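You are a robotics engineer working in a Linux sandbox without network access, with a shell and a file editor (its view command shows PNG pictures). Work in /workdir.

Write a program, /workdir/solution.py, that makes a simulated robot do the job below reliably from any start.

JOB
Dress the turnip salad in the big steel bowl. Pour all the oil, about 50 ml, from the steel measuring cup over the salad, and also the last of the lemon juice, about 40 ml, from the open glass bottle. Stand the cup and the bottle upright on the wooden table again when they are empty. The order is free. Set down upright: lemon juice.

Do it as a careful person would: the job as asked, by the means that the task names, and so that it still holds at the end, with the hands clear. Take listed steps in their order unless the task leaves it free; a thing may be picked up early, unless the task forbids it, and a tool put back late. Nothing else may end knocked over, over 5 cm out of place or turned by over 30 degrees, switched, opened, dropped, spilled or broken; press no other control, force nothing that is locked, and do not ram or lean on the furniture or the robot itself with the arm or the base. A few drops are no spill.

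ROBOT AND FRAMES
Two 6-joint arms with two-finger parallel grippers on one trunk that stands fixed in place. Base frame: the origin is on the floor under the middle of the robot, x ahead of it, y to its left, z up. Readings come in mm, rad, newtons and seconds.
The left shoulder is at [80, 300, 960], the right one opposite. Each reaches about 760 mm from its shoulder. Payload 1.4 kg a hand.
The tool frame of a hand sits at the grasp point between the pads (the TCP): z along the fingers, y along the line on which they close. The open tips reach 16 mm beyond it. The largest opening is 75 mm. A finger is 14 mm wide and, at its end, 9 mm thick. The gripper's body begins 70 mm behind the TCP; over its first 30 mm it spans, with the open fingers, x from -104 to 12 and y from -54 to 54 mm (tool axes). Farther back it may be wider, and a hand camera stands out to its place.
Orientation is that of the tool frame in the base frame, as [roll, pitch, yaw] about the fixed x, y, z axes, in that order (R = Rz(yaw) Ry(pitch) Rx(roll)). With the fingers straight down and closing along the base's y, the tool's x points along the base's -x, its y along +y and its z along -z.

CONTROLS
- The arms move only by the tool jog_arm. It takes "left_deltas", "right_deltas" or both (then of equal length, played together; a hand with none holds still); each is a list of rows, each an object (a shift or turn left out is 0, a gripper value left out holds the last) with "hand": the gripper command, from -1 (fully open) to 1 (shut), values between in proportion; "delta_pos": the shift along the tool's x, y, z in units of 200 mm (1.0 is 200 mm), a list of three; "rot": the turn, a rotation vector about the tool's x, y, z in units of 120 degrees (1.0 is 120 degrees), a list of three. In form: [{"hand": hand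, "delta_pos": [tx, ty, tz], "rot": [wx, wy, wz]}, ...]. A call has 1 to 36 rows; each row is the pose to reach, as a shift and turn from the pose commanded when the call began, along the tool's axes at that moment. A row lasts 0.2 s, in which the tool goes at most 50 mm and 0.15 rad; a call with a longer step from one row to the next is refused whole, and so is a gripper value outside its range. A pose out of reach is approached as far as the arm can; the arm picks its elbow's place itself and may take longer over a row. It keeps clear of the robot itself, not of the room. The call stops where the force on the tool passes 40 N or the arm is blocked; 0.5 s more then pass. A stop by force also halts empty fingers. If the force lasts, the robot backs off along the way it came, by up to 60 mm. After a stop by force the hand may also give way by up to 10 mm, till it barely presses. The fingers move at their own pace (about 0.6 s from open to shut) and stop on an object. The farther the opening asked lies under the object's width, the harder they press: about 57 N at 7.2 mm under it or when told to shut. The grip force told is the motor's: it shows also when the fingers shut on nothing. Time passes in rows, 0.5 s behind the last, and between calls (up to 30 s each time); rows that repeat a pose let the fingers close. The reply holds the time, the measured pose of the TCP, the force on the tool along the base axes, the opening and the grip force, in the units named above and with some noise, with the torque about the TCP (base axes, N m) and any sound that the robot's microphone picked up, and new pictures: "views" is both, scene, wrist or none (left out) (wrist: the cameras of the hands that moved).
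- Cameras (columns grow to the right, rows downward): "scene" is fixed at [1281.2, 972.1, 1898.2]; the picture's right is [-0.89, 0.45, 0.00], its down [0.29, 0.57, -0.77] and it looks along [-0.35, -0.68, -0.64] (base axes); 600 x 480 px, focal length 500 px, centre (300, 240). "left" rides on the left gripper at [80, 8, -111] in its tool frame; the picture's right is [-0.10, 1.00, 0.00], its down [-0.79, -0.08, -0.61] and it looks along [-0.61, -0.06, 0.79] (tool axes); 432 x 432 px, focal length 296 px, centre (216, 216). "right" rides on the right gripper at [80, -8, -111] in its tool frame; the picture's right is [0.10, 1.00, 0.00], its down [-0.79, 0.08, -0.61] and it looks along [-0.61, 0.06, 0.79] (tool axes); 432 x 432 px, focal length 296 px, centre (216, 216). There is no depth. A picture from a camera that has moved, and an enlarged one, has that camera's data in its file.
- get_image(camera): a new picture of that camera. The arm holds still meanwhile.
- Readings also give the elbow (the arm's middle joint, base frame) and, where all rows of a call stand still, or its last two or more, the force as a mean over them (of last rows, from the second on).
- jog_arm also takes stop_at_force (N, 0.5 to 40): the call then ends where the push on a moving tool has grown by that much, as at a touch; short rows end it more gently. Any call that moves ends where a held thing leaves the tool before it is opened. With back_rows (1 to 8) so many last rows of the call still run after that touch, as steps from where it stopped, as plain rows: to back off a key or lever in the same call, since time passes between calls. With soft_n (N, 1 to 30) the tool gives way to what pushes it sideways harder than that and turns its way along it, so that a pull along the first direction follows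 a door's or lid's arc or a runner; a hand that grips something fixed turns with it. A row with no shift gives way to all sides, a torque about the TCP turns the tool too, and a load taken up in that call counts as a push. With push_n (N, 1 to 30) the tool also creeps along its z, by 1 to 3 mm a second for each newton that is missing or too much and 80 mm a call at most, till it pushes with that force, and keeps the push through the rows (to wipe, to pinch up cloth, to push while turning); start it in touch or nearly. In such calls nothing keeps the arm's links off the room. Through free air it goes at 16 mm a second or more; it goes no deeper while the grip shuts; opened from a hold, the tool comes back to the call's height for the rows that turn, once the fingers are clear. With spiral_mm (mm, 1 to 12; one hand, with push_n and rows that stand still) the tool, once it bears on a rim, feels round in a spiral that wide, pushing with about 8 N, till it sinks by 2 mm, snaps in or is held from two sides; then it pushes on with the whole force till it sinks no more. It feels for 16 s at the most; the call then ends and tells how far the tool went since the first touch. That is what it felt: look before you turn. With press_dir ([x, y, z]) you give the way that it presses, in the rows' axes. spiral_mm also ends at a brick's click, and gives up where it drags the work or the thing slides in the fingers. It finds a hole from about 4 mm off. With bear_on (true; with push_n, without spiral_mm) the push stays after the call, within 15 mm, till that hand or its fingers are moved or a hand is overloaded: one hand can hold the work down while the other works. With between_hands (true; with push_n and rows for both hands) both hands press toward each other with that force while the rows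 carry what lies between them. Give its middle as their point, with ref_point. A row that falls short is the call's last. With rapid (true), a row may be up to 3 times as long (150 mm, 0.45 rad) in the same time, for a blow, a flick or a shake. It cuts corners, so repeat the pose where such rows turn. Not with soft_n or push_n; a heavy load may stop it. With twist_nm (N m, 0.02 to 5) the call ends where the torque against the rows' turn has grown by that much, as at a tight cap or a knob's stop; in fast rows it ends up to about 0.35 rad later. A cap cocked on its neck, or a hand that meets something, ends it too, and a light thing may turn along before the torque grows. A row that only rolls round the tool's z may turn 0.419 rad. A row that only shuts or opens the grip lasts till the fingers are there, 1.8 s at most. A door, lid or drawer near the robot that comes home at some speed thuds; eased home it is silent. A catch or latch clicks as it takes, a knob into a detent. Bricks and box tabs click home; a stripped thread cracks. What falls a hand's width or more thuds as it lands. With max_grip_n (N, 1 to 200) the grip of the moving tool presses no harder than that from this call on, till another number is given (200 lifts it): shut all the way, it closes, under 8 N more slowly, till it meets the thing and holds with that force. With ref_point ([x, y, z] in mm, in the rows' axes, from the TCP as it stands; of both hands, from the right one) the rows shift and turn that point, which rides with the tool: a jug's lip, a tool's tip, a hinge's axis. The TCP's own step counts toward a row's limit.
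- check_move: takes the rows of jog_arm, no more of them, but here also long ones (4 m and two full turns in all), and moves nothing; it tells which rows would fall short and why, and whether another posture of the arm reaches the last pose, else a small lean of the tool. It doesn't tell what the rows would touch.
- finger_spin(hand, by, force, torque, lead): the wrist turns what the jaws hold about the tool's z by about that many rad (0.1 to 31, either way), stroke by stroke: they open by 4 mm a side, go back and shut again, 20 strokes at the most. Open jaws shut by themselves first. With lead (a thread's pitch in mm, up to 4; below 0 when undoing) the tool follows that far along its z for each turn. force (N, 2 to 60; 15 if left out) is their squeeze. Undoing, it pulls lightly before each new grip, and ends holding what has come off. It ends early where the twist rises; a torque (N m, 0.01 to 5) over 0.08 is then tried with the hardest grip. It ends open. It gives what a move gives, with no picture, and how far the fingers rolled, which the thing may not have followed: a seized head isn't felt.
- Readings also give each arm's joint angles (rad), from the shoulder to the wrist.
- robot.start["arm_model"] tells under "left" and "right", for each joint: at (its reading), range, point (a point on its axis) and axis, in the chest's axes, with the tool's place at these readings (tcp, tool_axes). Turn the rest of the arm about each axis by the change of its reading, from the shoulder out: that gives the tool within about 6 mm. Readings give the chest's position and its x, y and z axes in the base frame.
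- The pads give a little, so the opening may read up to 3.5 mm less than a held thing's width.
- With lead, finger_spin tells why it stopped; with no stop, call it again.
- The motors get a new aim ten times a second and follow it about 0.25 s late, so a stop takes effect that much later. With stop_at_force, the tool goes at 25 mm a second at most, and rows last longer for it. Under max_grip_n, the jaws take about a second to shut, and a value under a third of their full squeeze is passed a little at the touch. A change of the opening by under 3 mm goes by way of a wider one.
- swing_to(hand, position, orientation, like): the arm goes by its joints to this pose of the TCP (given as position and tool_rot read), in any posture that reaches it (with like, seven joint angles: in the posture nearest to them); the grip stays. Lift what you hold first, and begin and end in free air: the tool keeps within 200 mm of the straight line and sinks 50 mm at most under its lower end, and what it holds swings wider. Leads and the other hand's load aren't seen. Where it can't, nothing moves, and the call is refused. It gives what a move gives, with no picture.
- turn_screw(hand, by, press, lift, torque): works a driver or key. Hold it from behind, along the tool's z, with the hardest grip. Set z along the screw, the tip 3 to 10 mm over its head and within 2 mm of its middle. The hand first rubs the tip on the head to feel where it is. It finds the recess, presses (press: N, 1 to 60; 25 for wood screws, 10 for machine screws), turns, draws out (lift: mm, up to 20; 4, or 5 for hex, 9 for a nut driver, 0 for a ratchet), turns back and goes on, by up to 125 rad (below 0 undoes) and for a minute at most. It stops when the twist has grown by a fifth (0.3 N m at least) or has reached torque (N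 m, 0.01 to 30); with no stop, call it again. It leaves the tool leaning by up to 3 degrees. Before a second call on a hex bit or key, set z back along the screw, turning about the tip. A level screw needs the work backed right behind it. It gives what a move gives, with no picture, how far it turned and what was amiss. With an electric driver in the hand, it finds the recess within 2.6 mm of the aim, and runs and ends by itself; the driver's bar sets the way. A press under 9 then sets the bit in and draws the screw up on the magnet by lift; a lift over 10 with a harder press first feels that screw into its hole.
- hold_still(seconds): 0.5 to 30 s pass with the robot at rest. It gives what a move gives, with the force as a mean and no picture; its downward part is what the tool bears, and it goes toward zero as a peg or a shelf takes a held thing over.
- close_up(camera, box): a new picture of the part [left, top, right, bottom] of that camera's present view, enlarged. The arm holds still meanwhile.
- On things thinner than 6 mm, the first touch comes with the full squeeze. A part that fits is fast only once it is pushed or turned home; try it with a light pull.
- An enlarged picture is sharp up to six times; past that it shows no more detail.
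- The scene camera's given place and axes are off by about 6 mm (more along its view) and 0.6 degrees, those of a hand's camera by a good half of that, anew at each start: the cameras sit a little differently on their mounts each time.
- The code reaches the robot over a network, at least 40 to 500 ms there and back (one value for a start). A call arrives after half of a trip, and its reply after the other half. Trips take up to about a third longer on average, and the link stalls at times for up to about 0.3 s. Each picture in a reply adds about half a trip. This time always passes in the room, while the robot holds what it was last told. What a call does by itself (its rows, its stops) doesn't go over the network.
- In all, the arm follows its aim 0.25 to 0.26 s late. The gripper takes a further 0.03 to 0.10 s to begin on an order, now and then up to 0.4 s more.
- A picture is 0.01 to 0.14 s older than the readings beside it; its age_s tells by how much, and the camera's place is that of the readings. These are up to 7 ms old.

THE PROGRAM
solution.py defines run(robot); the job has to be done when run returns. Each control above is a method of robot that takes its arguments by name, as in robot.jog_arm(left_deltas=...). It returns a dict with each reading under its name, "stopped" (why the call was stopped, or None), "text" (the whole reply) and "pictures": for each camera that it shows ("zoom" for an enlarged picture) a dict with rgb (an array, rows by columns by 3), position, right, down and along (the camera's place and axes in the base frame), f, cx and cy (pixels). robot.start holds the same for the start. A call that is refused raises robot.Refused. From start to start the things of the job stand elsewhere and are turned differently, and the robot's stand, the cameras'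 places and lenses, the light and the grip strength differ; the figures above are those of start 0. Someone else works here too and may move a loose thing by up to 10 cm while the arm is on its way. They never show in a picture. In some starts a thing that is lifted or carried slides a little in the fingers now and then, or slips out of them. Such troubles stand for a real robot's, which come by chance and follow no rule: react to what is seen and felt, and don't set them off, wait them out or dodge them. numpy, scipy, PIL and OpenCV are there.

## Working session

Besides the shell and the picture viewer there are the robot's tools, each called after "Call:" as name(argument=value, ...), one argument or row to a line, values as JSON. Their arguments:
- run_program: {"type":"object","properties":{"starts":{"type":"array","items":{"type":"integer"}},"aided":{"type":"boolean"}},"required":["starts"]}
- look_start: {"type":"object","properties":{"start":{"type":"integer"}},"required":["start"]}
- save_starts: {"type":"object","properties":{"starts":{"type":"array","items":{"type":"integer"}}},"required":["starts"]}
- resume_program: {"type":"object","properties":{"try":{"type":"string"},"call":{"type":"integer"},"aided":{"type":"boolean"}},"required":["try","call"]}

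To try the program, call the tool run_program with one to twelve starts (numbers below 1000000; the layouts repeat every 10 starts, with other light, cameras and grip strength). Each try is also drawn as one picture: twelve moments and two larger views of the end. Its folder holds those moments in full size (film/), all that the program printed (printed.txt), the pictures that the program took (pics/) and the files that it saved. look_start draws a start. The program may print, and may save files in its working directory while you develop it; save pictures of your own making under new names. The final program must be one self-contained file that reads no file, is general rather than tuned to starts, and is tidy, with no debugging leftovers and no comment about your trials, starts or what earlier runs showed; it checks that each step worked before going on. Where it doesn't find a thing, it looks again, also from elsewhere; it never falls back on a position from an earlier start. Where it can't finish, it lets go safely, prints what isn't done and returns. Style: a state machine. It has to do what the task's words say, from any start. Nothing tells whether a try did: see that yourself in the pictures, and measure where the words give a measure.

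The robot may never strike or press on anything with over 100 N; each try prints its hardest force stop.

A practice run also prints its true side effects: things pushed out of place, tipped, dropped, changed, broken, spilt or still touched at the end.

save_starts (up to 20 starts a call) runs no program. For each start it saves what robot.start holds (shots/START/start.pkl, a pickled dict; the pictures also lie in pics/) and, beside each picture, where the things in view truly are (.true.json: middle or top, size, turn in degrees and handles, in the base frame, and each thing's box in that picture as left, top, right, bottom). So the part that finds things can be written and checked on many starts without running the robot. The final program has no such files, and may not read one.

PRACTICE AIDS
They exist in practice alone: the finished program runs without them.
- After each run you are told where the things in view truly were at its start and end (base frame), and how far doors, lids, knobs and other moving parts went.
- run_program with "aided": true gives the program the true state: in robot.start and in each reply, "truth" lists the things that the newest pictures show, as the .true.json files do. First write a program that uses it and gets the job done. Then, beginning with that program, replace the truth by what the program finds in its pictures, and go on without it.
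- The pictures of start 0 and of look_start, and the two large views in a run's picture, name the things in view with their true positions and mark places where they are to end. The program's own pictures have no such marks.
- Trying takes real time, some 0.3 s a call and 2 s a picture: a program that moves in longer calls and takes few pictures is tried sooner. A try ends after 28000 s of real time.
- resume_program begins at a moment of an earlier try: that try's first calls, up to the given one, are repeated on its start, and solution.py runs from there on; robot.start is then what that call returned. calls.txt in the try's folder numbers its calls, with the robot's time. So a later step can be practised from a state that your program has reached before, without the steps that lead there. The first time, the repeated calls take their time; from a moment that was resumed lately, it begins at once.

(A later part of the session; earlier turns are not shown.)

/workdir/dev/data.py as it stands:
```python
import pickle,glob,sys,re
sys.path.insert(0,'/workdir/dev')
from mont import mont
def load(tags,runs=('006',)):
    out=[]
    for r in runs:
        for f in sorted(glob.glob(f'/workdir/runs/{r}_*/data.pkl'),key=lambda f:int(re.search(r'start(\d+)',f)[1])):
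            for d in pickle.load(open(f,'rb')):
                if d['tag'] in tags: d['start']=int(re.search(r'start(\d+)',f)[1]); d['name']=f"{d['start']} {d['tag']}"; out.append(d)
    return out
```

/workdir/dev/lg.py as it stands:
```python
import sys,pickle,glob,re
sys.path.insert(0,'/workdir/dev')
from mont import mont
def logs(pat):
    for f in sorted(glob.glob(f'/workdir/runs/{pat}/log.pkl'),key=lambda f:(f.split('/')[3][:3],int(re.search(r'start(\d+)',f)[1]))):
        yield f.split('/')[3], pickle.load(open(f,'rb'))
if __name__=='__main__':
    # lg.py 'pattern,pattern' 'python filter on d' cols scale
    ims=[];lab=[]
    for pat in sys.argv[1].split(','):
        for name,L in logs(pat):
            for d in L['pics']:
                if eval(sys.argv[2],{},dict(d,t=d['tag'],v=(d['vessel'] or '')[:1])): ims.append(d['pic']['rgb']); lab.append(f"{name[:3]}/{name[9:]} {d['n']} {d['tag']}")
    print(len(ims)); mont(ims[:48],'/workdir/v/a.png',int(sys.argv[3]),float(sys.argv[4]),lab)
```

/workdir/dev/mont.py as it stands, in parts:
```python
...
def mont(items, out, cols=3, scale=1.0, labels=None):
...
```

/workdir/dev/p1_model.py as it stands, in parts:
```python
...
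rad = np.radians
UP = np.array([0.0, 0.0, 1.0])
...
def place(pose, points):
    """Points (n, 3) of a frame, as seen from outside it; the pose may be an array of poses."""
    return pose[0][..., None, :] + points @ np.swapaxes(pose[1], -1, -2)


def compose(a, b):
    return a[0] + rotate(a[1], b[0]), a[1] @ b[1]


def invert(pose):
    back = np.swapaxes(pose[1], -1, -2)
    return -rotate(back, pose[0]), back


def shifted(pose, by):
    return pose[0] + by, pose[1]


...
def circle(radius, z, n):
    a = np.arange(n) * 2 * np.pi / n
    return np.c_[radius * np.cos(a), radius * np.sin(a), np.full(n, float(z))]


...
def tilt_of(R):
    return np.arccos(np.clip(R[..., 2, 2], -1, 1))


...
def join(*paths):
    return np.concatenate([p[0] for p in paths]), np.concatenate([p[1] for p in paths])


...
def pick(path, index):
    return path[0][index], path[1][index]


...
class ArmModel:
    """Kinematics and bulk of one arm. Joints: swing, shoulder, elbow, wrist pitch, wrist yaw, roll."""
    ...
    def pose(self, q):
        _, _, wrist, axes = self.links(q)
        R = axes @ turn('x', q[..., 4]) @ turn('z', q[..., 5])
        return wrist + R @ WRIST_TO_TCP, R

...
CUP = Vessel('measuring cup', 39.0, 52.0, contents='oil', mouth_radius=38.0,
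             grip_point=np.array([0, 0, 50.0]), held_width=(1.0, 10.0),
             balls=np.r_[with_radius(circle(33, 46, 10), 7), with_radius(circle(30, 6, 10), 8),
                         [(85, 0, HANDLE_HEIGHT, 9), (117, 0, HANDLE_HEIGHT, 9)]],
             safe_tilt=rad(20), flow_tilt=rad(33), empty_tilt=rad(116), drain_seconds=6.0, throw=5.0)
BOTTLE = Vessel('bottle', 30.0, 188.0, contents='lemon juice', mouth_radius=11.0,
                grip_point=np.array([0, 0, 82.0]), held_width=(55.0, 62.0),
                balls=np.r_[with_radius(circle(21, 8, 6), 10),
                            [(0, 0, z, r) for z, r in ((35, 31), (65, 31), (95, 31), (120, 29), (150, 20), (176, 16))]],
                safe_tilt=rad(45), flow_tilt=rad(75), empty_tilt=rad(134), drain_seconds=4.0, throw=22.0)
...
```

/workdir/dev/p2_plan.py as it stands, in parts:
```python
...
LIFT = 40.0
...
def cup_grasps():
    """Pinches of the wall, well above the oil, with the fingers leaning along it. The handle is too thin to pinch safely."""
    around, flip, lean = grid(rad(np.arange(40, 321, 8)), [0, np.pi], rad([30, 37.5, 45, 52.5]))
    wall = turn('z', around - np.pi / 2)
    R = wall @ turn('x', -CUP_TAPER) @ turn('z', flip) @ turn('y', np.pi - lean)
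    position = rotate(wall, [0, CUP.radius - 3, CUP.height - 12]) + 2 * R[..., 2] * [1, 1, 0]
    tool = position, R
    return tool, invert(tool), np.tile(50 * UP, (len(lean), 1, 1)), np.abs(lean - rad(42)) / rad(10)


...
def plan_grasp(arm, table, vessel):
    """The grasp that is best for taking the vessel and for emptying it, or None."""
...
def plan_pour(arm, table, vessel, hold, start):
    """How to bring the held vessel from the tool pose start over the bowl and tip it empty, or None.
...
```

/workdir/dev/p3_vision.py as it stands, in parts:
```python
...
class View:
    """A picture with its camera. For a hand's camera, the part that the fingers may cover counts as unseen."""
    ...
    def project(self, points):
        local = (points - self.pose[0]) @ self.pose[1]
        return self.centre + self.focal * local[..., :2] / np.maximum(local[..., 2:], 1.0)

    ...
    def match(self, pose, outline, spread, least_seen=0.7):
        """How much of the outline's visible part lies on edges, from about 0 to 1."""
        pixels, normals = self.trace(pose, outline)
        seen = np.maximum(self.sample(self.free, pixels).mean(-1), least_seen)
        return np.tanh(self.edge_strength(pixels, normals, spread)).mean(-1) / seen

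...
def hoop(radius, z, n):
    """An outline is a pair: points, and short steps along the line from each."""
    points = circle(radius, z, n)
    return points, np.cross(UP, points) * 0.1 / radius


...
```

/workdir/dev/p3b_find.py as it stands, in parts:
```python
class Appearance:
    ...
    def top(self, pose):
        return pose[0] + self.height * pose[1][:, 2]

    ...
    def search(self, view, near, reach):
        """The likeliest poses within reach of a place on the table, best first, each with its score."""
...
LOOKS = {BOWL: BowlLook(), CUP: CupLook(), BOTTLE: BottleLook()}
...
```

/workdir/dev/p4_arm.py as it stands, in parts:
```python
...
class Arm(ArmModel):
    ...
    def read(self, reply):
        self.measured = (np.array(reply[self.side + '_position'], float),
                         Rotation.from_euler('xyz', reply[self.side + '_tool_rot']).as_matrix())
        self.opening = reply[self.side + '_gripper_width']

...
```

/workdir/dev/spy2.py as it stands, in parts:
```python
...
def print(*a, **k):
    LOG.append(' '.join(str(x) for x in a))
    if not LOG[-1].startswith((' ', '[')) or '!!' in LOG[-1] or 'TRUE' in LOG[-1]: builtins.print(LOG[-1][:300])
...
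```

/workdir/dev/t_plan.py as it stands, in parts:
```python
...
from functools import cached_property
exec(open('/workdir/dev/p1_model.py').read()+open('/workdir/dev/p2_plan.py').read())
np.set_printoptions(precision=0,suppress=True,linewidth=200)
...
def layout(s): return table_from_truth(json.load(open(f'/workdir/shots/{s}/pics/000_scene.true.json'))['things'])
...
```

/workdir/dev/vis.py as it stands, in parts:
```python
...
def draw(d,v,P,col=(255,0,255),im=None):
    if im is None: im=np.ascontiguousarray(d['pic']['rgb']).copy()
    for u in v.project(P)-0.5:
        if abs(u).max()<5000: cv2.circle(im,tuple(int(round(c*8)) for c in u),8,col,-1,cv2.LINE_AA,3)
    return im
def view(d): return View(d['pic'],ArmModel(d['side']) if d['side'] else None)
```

View /workdir/v/a.png

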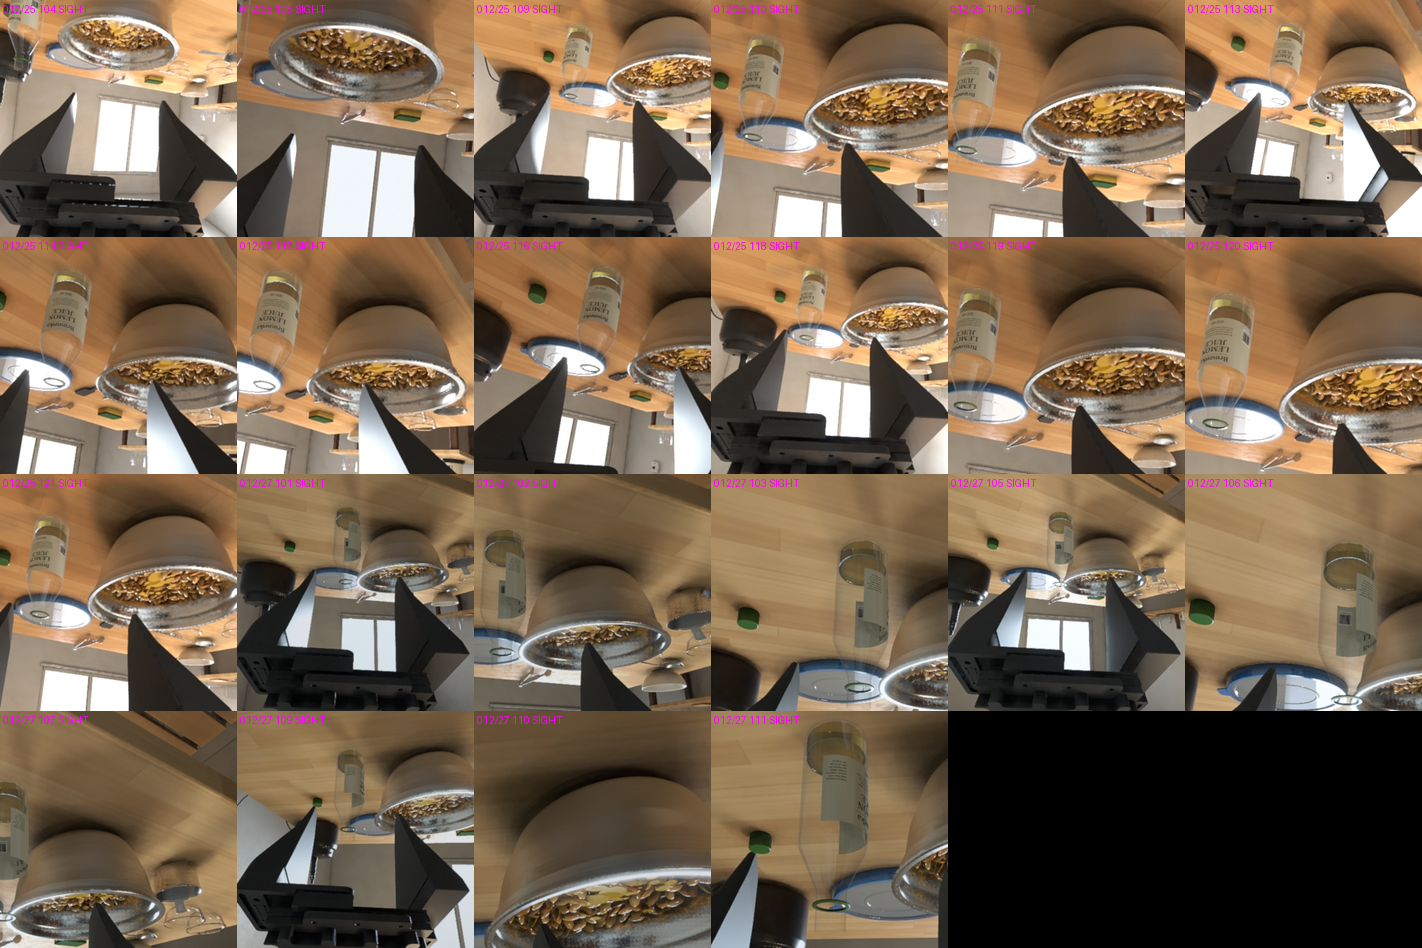

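```bash
cd /workdir/dev; cat vis.py; cat t_over.py; cat mont.py | head -20; cat > t_bot.py <<'EOF'
from vis import *
from lg import logs
np.set_printoptions(precision=2,suppress=True,linewidth=200)
look=LOOKS[BOTTLE]
for pat in sys.argv[1].split(','):
  for name,L in logs(pat):
    P=L['pics']
    for i,d in enumerate(P):
        if d['side']=='right' and not d['zoom'] and d['tag'] in ('SIGHT','INSPECT') and d['vessel']=='bottle':
            nxt=P[i+1] if i+1<len(P) else {}
            if nxt.get('found',('',))[0]=='salad bowl': continue
            v=view(d); t=np.array(d['truth']['lemon juice bottle']['centre']); t[2]=890
            near=d['standing'].get('bottle',(t,))[0]
            ray=t+165*UP-v.pose[0]
            res=look.search(v,near,170)
            print(name[4:],d['n'],'elev %.0f dist %.0f'%(np.degrees(np.arctan2(-ray[2],np.hypot(*ray[:2]))),np.linalg.norm(ray)),' | '.join('%.2f %3.0fpx'%(s,np.linalg.norm(v.project(look.top(p))-v.project(t+165*UP))) for p,s in res))
EOF
python t_bot.py '012_*'
```

```text
from functools import cached_property
import sys,time
sys.path.insert(0,'/workdir/dev')
exec(''.join(open(f'/workdir/dev/{p}.py').read() for p in ('p1_model','p2_plan','p3_vision','p3b_find')))
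from data import *
np.set_printoptions(precision=1,suppress=True,linewidth=200)
def draw(d,v,P,col=(255,0,255),im=None):
    if im is None: im=np.ascontiguousarray(d['pic']['rgb']).copy()
    for u in v.project(P)-0.5:
        if abs(u).max()<5000: cv2.circle(im,tuple(int(round(c*8)) for c in u),8,col,-1,cv2.LINE_AA,3)
    return im
def view(d): return View(d['pic'],ArmModel(d['side']) if d['side'] else None)
from t_plan import *
exec(open('/workdir/dev/p3_vision.py').read()+open('/workdir/dev/p3b_find.py').read())
for thing,side,ys in ((CUP,'left',(150,300,450)),(BOTTLE,'right',(-200,-330,-480)),(BOWL,'left',(-150,0)),(BOWL,'right',(-100,80))):
    arm=ArmModel(side)
    for y in ys:
        out=[]
        for x in (420,460,520,600,700):
            t=layout(0); t.put(BOWL,(np.array([560,-30,0.]),np.eye(3))); near=np.array([x,y,890.]); t.put(thing,(near,turn('z',-1.2)))
            P=near+np.r_[circle(thing.radius+20,thing.height,8),circle(thing.radius+20,0,0 if thing is BOWL else 8)]
            if thing is CUP: P=np.r_[P,place(t.standing[CUP],CupLook.handle[0][::12])]
            p=plan_overview(arm,t,P)
            if p is None: out.append('none'); continue
            cam=compose(p,arm.camera); seen=arm.in_view(place(invert(cam),P)).mean(); d=P.mean(0)-cam[0]
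            out.append('s%.2f d%3.0f el%2.0f h%3.0f g%3.0f %s'%(seen,np.linalg.norm(d),np.degrees(np.arcsin(-unit(d)[2])),t.headroom(*arm.balls(p,75)),t.clearance(*arm.balls(p,75)),'T' if plan_travel(arm,t,arm.rest(),p) is not None else 'x'))
        print(thing.name[:6],side[0],y,' | '.join(out))
import sys, numpy as np
from PIL import Image, ImageDraw
def mont(items, out, cols=3, scale=1.0, labels=None):
    ims=[(Image.open(i).convert('RGB') if isinstance(i,str) else Image.fromarray(i)) for i in items]
    ims=[i.resize((int(i.width*scale),int(i.height*scale)),Image.LANCZOS) if scale!=1 else i for i in ims]
    w=max(i.width for i in ims); h=max(i.height for i in ims); rows=(len(ims)+cols-1)//cols
    M=Image.new('RGB',(w*cols,h*rows)); d=ImageDraw.Draw(M)
    for k,i in enumerate(ims):
        M.paste(i,((k%cols)*w,(k//cols)*h))
        l=labels[k] if labels else (items[k].split('/')[-1] if isinstance(items[k],str) else '')
        d.text(((k%cols)*w+3,(k//cols)*h+3),str(l),fill=(255,0,255))
    M.save(out)
if __name__=='__main__':
    mont(sys.argv[4:],sys.argv[1],int(sys.argv[2]),float(sys.argv[3]))
start20 102 elev 21 dist 358 0.22  22px | 0.13  84px | 0.05 151px | 0.04  23px
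start20 172 elev 21 dist 334 0.57  22px | 0.16  57px | 0.09 156px | 0.00  18px
start21 108 elev 20 dist 348 0.24   1px | 0.15   3px | 0.13  60px | 0.11  41px
start21 177 elev 19 dist 350 0.17  39px | 0.14  64px | 0.09 132px | 0.05   1px
start22 104 elev 22 dist 339 0.50  16px | 0.31 169px | 0.26 173px | 0.08 118px
start22 170 elev 20 dist 363 0.45  16px | 0.25 164px | 0.16 164px | 0.13  30px
start23 103 elev 22 dist 359 0.55   8px | 0.12  53px | 0.09 134px | 0.08   9px
start23 178 elev 19 dist 361 0.50   7px | 0.14   5px | 0.13 141px | 0.12  61px
start24 102 elev 19 dist 339 0.36  14px | 0.19 117px | 0.19 132px | 0.15  18px
start24 170 elev 21 dist 350 0.20 111px | 0.10  14px | 0.10  67px | 0.07 151px
start24 179 elev 23 dist 317 0.30  13px | 0.19  99px | 0.14  94px | 0.04  45px
start24 187 elev 21 dist 341 0.20  96px | 0.19 101px | 0.16  93px | 0.13 146px
start25 109 elev 19 dist 360 0.14 104px | 0.11 140px | 0.09  46px | 0.07 167px
start25 113 elev 19 dist 320 0.21  87px | 0.18 126px | 0.16  68px | 0.14 121px
start25 118 elev 20 dist 361 0.25 116px | 0.24  89px | 0.15 113px | 0.14 157px
start25 130 elev 20 dist 346 0.16 106px | 0.13 100px | 0.08  41px
start25 134 elev 20 dist 347 0.18  88px | 0.17  89px | 0.13 138px | 0.06  69px
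start25 139 elev 21 dist 345 0.19  93px | 0.18 109px | 0.11  55px | 0.00 140px
start26 104 elev 23 dist 337 0.75   5px | 0.49   7px | 0.08  89px | 0.00  28px
start26 177 elev 19 dist 356 0.40   7px | 0.18  62px | 0.10  86px | 0.09  34px
start27 101 elev 20 dist 332 0.18 146px | 0.14  37px | 0.10 149px | 0.10  20px
start27 105 elev 19 dist 342 0.19  51px | 0.13 112px | 0.00  82px | 0.00  69px
start27 109 elev 18 dist 302 0.22 133px | 0.22  11px | 0.14  37px | 0.05  78px
start27 179 elev 20 dist 344 0.15  42px | 0.14  27px | 0.14 148px | 0.10  74px
start27 184 elev 20 dist 345 0.18  42px | 0.14  75px | 0.11 116px | 0.10  99px
start27 189 elev 19 dist 310 0.34  11px | 0.15  78px | 0.12 170px | 0.05 100px
start28 105 elev 21 dist 341 0.30 136px | 0.20  12px | 0.19 118px | 0.15 175px
start28 175 elev 20 dist 365 0.30  11px | 0.24 127px | 0.11  31px | 0.05 115px
start29 107 elev 22 dist 337 0.55   3px | 0.18   8px | 0.15  84px | 0.13 160px
start29 175 elev 20 dist 356 0.20 120px | 0.17   3px | 0.15 109px | 0.10 134px
```

```bash
cd /workdir/dev; python lg.py '012_start24,012_start29,012_start21' "t.startswith('held') and v=='m'" 4 0.75; cp ../v/a.png ../v/b.png; python lg.py '012_start24,012_start28,012_start23' "t.startswith('held') and v=='b'" 4 0.6; for s in 0 1 2 3 4 5 6 7 8 9; do grep -h "flow\|carry_back\|set_down" ../runs/012_start2$s/log.txt | sed 's/miss.*w \([0-9.]*\) tilt/w \1/; s/true-read \[[^]]*\]//; s/  */ /g' | awk -v s=$s '/flow/{n++; if(n%3==0) print s, $0; next} /set_down/{print s,$0}' | cut -c1-110; done
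```

```text
12
12
0  [67] flow w 5.2 goal 116 read 117 true 116 lip-bowl [ 1.2 0.9 73.5] gap 74
0  [89] set_down w 5.2 goal 5 read 6 true 8 lip-bowl [ -6.1 314. -70.7] gap 169
0  [146] flow w 58.9 goal 135 read 135 true 137 lip-bowl [-0.6 -6.8 60.3] gap 61
0  [168] set_down w 58.9 goal 8 read 8 true 2 lip-bowl [ -23.1 -326.7 60.6] gap 185
1  [74] flow w 5.7 goal 116 read 116 true 119 lip-bowl [ 8. 11.8 72.1] gap 72
1  [95] set_down w 5.1 goal 6 read 6 true 12 lip-bowl [-28. 382.6 -65.1] gap 212
1  [154] flow w 57.7 goal 134 read 135 true 133 lip-bowl [-27.8 -36. 63.3] gap 64
1  [173] set_down w 57.7 goal 4 read 4 true 2 lip-bowl [ 24.2 -218.1 62.1] gap 75
2  [68] flow w 6.2 goal 116 read 117 true 117 lip-bowl [ 1.9 2.1 76.8] gap 77
2  [91] set_down w 6.2 goal 6 read 6 true 6 lip-bowl [-161.9 307.4 -71.8] gap 120
2  [146] flow w 57.7 goal 134 read 134 true 138 lip-bowl [-53.5 -15.2 71.7] gap 72
2  [166] set_down w 57.1 goal 6 read 6 true 2 lip-bowl [-108.8 -205.6 61.3] gap 77
3  [68] flow w 5.8 goal 116 read 117 true 115 lip-bowl [ 1.2 -13.6 74. ] gap 74
3  [90] set_down w 5.7 goal 8 read 8 true 12 lip-bowl [-106.7 317.5 -70.4] gap 77
3  [151] flow w 58.3 goal 134 read 134 true 132 lip-bowl [ -5.8 -34.6 48.3] gap 49
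3  [174] set_down w 57.5 goal 4 read 4 true 2 lip-bowl [ -37.3 -342.2 62.1] gap 205
4  [69] flow w 6.5 goal 116 read 116 true 117 lip-bowl [ 5.3 0.3 60.9] gap 61
4  [89] set_down w 3.6 goal 5 read 5 true 20 lip-bowl [ -4.7 412.4 -57.1] gap 192
4  [144] flow w 57.7 goal 134 read 134 true 133 lip-bowl [-15.6 20.4 59.3] gap 60
4  [166] set_down w 57.1 goal 5 read 5 true 1 lip-bowl [ 32.1 -191.1 60.5] gap 28
5  [73] flow w 6.2 goal 116 read 117 true 116 lip-bowl [ 6.2 -18.4 77.9] gap 78
5  [96] set_down w 6.0 goal 5 read 5 true 6 lip-bowl [ -6.5 397.2 -74.8] gap 133
6  [69] flow w 6.5 goal 116 read 117 true 112 lip-bowl [ 8.2 -9.4 67.4] gap 68
6  [91] set_down w 6.5 goal 6 read 6 true 5 lip-bowl [-96.8 382.6 -76.7] gap 165
6  [151] flow w 58.9 goal 135 read 136 true 132 lip-bowl [ -6.5 -17.2 41.1] gap 41
6  [173] set_down w 58.2 goal 4 read 4 true 2 lip-bowl [-100.6 -217.3 61.9] gap 97
7  [67] flow w 6.6 goal 116 read 116 true 121 lip-bowl [-8.5 -3.3 79.7] gap 80
7  [88] set_down w 6.5 goal 3 read 3 true 3 lip-bowl [-26. 235.4 -69.9] gap 50
7  [153] flow w 58.1 goal 135 read 136 true 138 lip-bowl [-11.4 -3.5 45.1] gap 45
7  [175] set_down w 58.0 goal 5 read 5 true 2 lip-bowl [ -85.5 -159.2 61.8] gap 29
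8  [70] flow w 5.1 goal 116 read 117 true 115 lip-bowl [16.1 -7.3 76.9] gap 77
8  [92] set_down w 5.1 goal 6 read 6 true 9 lip-bowl [-124.5 356.5 -70.9] gap 127
8  [150] flow w 57.4 goal 134 read 134 true 134 lip-bowl [-22.6 -34.2 59.8] gap 60
8  [171] set_down w 57.4 goal 5 read 5 true 5 lip-bowl [ -15.5 -241.4 61.6] gap 88
9  [75] flow w 4.0 goal 116 read 116 true 113 lip-bowl [21.9 8.5 60.8] gap 61
9  [94] set_down w 3.7 goal 5 read 5 true 15 lip-bowl [-51.7 310.5 -62.5] gap 108
9  [151] flow w 57.6 goal 134 read 134 true 136 lip-bowl [ -3.5 -11.1 48.7] gap 49
9  [171] set_down w 57.6 goal 4 read 4 true 3 lip-bowl [ -14. -195.1 62.1] gap 42
```

View /workdir/v/b.png

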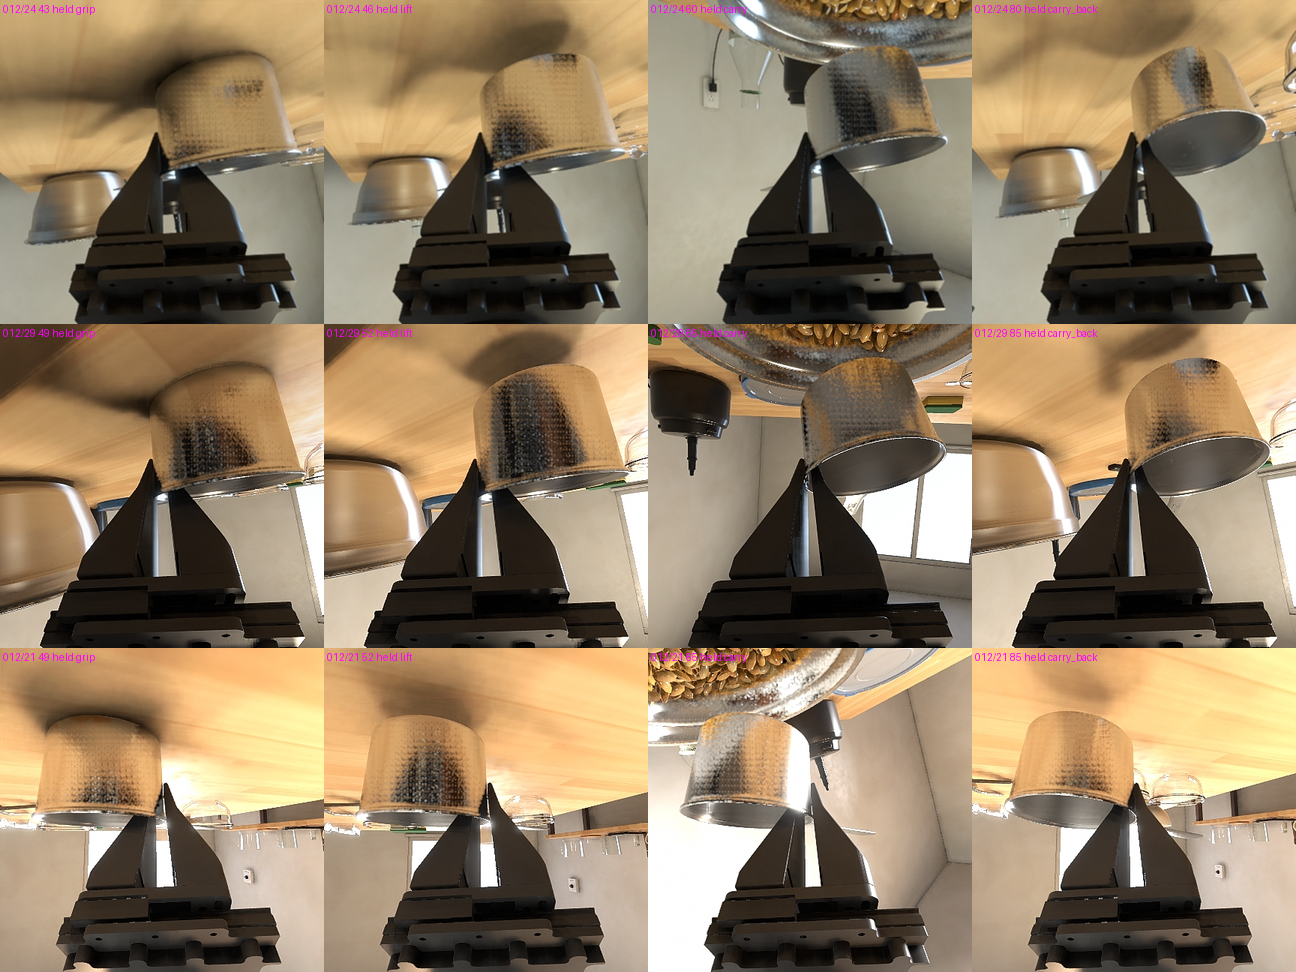

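View /workdir/v/a.png

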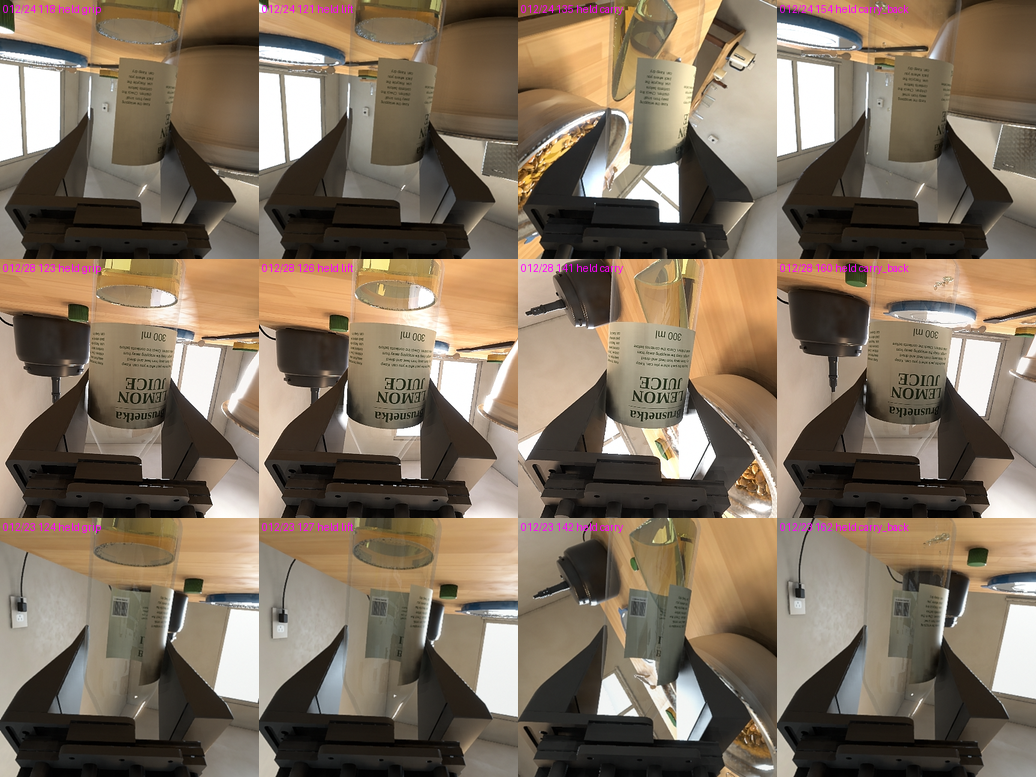

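```bash
cd /workdir/dev; cat > w2.py <<'EOF'
from vis import *
from lg import logs
for pat in sys.argv[1].split(','):
  for name,L in logs(pat):
    g=[d['grasp'] for d in L['pics'] if d['tag']=='held grip' and d['vessel'][0]=='m'][0]
    tool,hold=g
    print(name,'az',np.degrees(np.arctan2(tool[0][1],tool[0][0])).round(),'lean',np.degrees(np.pi-tilt_of(tool[1])).round(),'cup origin in tool',hold[0],'handle dir in tool',hold[1][:,0].round(2).tolist())
    out=[]
    for m in L['moves']:
        if m['side']=='left' and m['tag'] in ('GRIP','LIFT','CARRY','POUR','CARRY_BACK') and m['reply']['left_gripper_width']<70:
            R=Rotation.from_euler('xyz',m['reply']['left_tool_rot']).as_matrix()
            out.append('%s%.0f t%.0f w%.1f'%(m['tag'][:2].lower(),m['reply']['clock'],np.degrees(tilt_of(R@hold[1])),m['reply']['left_gripper_width']))
    if len(sys.argv)>2: print('   ',' | '.join(out))
    else: print('   ',out[0],out[-1])
EOF
python w2.py '012_start24,012_start29,012_start21' 1; python w2.py '012_start2[0235678]'
```

```text
012_start24 az -38.0 lean 45.0 cup origin in tool [30.6 33.8 28.6] handle dir in tool [-0.48, -0.76, 0.43]
    gr57 t3 w8.5 | li59 t2 w8.3 | ca65 t3 w8.3 | ca67 t3 w8.3 | ca70 t1 w8.2 | ca73 t0 w6.2 | ca75 t2 w6.2 | ca79 t22 w6.2 | po83 t33 w6.2 | po86 t47 w6.2 | po89 t63 w6.3 | po92 t82 w6.2 | po94 t100 w6.5 | po97 t116 w6.5 | po107 t72 w6.5 | po110 t31 w5.6 | po113 t2 w4.9 | ca117 t0 w4.5 | ca120 t3 w3.8 | ca123 t3 w3.4
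012_start29 az -78.0 lean 45.0 cup origin in tool [30.6 33.8 28.6] handle dir in tool [-0.7, -0.17, 0.69]
    gr89 t3 w7.2 | li93 t2 w7.1 | ca100 t3 w4.3 | ca103 t3 w4.3 | ca106 t3 w4.3 | ca108 t3 w3.7 | ca114 t21 w3.8 | po120 t33 w3.8 | po122 t45 w3.8 | po125 t56 w3.8 | po129 t73 w4.1 | po132 t90 w4.0 | po135 t104 w4.0 | po137 t116 w4.0 | po148 t74 w4.0 | po151 t32 w4.0 | po154 t3 w4.0 | ca160 t3 w3.7 | ca164 t4 w3.7
012_start21 az 46.0 lean 45.0 cup origin in tool [ 30.6 -33.8  28.6] handle dir in tool [-0.55, 0.67, 0.5]
    gr70 t4 w7.0 | li72 t4 w7.0 | ca77 t5 w7.0 | ca79 t2 w7.0 | ca82 t1 w7.0 | ca84 t2 w7.0 | ca88 t21 w5.9 | po92 t33 w5.9 | po94 t47 w5.9 | po97 t63 w5.8 | po100 t82 w5.7 | po102 t100 w5.7 | po105 t116 w5.7 | po114 t72 w5.7 | po118 t30 w5.7 | po120 t2 w5.2 | ca124 t1 w5.2 | ca127 t4 w5.2 | ca129 t4 w5.2
012_start20 az -70.0 lean 45.0 cup origin in tool [30.6 33.8 28.6] handle dir in tool [-0.68, -0.31, 0.66]
    gr60 t4 w6.3 ca128 t3 w5.2
012_start22 az -38.0 lean 45.0 cup origin in tool [30.6 33.8 28.6] handle dir in tool [-0.48, -0.76, 0.43]
    gr61 t3 w6.5 ca125 t4 w6.2
012_start23 az -38.0 lean 45.0 cup origin in tool [30.6 33.8 28.6] handle dir in tool [-0.48, -0.76, 0.43]
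    gr55 t5 w6.9 ca117 t6 w5.7
012_start25 az -38.0 lean 45.0 cup origin in tool [30.6 33.8 28.6] handle dir in tool [-0.48, -0.76, 0.43]
    gr70 t4 w6.9 ca134 t5 w6.1
012_start26 az -46.0 lean 45.0 cup origin in tool [30.6 33.8 28.6] handle dir in tool [-0.55, -0.67, 0.5]
    gr49 t4 w7.1 ca106 t5 w6.5
012_start27 az 38.0 lean 45.0 cup origin in tool [ 30.6 -33.8  28.6] handle dir in tool [-0.48, 0.76, 0.43]
    gr66 t3 w6.9 ca123 t3 w6.6
012_start28 az -38.0 lean 45.0 cup origin in tool [30.6 33.8 28.6] handle dir in tool [-0.48, -0.76, 0.43]
    gr58 t3 w6.4 ca118 t3 w5.1
```

```bash
cd /workdir/dev; cat > t_held.py <<'EOF'
from vis import *
from lg import logs
from mont import mont
look=LOOKS[CUP]
def in_hand(view, tool, hold):
    random=np.random.default_rng(0)
    outline=join(hoop(39.3,51.5,48),hoop(35.5,1,32))
    best=np.zeros((1,6)); size=np.array([8,1.5,8,rad(2),rad(15),rad(2)])
    def poses(x): return compose(tool,compose((x[:,:3],Rotation.from_rotvec(x[:,3:]).as_matrix()),hold))
    for scale,spread in ((1,4.0),(0.35,2.0),(0.15,1.0),(0.07,1.0)):
        x=best[random.integers(len(best),size=4000)]+scale*size*random.normal(size=(4000,6))
        sc=view.match(poses(x),outline,spread)-0.003*((x/size)**2).sum(1)
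        best=x[np.argsort(-sc)[:12]]
    return best[0],pick(poses(best),0),sc.max()
ims=[];lab=[]
for pat in sys.argv[1].split(','):
  for name,L in logs(pat):
    out=[]
    for d in L['pics']:
        if d['tag'].startswith('held') and d['vessel'][0]=='m':
            v=View(d['pic']); x,p,sc=in_hand(v,d['tool'],d['grasp'][1])
            h=compose(invert(d['tool']),p); tip=place(invert(h),np.array([[0,0,16.]]))[0]
            out.append('th%4.0f tipdepth%3.0f s%.2f'%(np.degrees(x[4]),52-tip[2],sc))
            im=draw(d,v,place(p,np.r_[circle(39.3,51.5,40),circle(35.5,1,24)])); ims.append(im[20:300]); lab.append(name[9:]+' '+d['tag'])
    print(name,' | '.join(out))
mont(ims[:40],'/workdir/v/a.png',8,0.45,lab)
EOF
python t_held.py '012_*'
```

```text
012_start20 th  14 tipdepth 16 s0.50 | th  -2 tipdepth 22 s0.52 | th  -2 tipdepth 22 s0.46 | th  -6 tipdepth 22 s0.54
012_start21 th   5 tipdepth 19 s0.51 | th  -6 tipdepth 26 s0.45 | th  -7 tipdepth 24 s0.53 | th -10 tipdepth 21 s0.56
012_start22 th   6 tipdepth 20 s0.51 | th   7 tipdepth 18 s0.46 | th  -3 tipdepth 24 s0.50 | th   7 tipdepth 16 s0.47
012_start23 th   6 tipdepth 18 s0.47 | th   7 tipdepth 18 s0.44 | th   8 tipdepth 14 s0.44 | th  -7 tipdepth 17 s0.37
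012_start24 th   5 tipdepth 22 s0.46 | th  -3 tipdepth 27 s0.54 | th  -5 tipdepth 22 s0.50 | th -18 tipdepth 17 s0.58
012_start25 th   6 tipdepth 18 s0.54 | th   7 tipdepth 18 s0.52 | th   7 tipdepth 16 s0.46 | th   7 tipdepth 11 s0.45
012_start26 th   7 tipdepth 16 s0.48 | th   7 tipdepth 15 s0.46 | th  -3 tipdepth 19 s0.42 | th   7 tipdepth 15 s0.47
012_start27 th   5 tipdepth 21 s0.54 | th   5 tipdepth 20 s0.52 | th  -1 tipdepth 23 s0.42 | th   5 tipdepth 21 s0.53
012_start28 th   7 tipdepth 16 s0.45 | th   7 tipdepth 17 s0.37 | th  -6 tipdepth 17 s0.44 | th  11 tipdepth  6 s0.36
012_start29 th   6 tipdepth 18 s0.51 | th   6 tipdepth 18 s0.49 | th -13 tipdepth 18 s0.60 | th -12 tipdepth 19 s0.58
```

View /workdir/v/a.png

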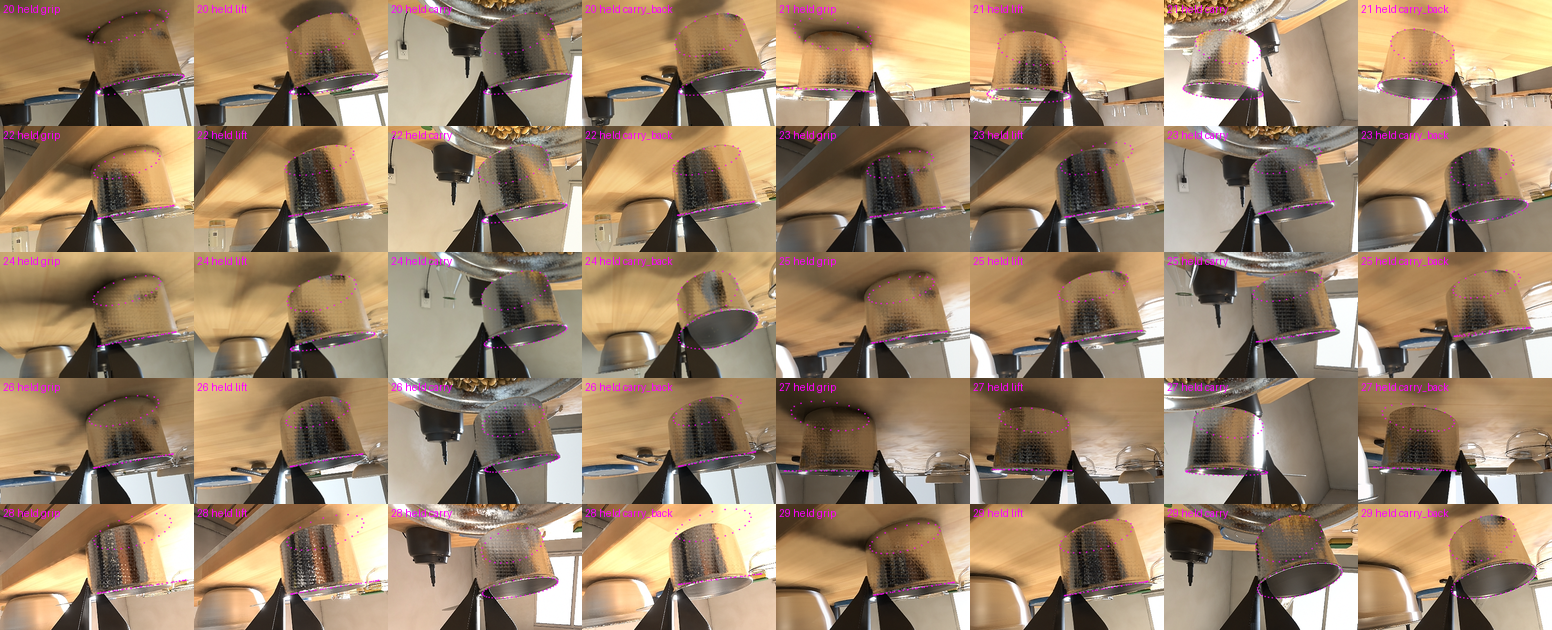

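```bash
cd /workdir/dev; cat > t_lean.py <<'EOF'
import sys
from multiprocessing import Pool
import t_plan
from t_plan import *
src=open('/workdir/dev/p2_plan.py').read()
def job(a):
    lean,s=a
    exec(src.replace('rad([30, 37.5, 45, 52.5])',f'rad([{lean}])'),t_plan.__dict__)
    table=layout(s); arm=ArmModel('left'); v=CUP
    g=t_plan.plan_grasp(arm,table,v)
    if g is None: return '  none  '
    at=compose(table.standing[v],g.tool); p=t_plan.plan_pour(arm,table,v,g.hold,shifted(at,LIFT*UP))
    o=compose(p.tip,g.hold); tl=np.degrees(tilt_of(o[1])); lipz=place(o,circle(v.mouth_radius,v.height,24))[...,2].min(-1)-1016
    return '%3.0f/%3.0f c%2.0f'%(lipz[(tl>50)&(tl<90)].max(),lipz[-1],p.cost)
if __name__=='__main__':
    with Pool(4) as P:
        for lean in (15,22,30,37.5,45):
            print(lean,' | '.join(P.map(job,[(lean,s) for s in range(10)])),flush=True)
EOF
nproc; OMP_NUM_THREADS=1 python t_lean.py
```

```text
2
15   none   |   none   |   none   |   none   |   none   |   none   |   none   |   none   |   none   |  81/119 c31
22   none   |  74/ 82 c23 |   none   |   none   |   none   |  74/ 82 c22 |   none   |   none   |  73/ 82 c26 |  74/ 82 c21
30   none   |  74/ 70 c17 |   none   |  74/ 84 c24 |  74/ 84 c22 |  74/ 69 c16 |  74/ 84 c21 |  74/ 84 c19 |  73/ 84 c17 |  75/ 69 c15
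37.5  77/ 83 c21 |  73/ 78 c14 |  77/ 83 c21 |  73/ 70 c16 |  73/ 78 c15 |  73/ 70 c12 |  73/ 78 c16 |  74/ 78 c15 |  73/ 70 c13 |  73/ 70 c12
45  73/ 70 c15 |  74/ 70 c13 |  73/ 70 c14 |  73/ 70 c12 |  74/ 70 c12 |  73/ 71 c11 |  73/ 70 c12 |  74/ 70 c12 |  72/ 70 c11 |  73/ 70 c11
```

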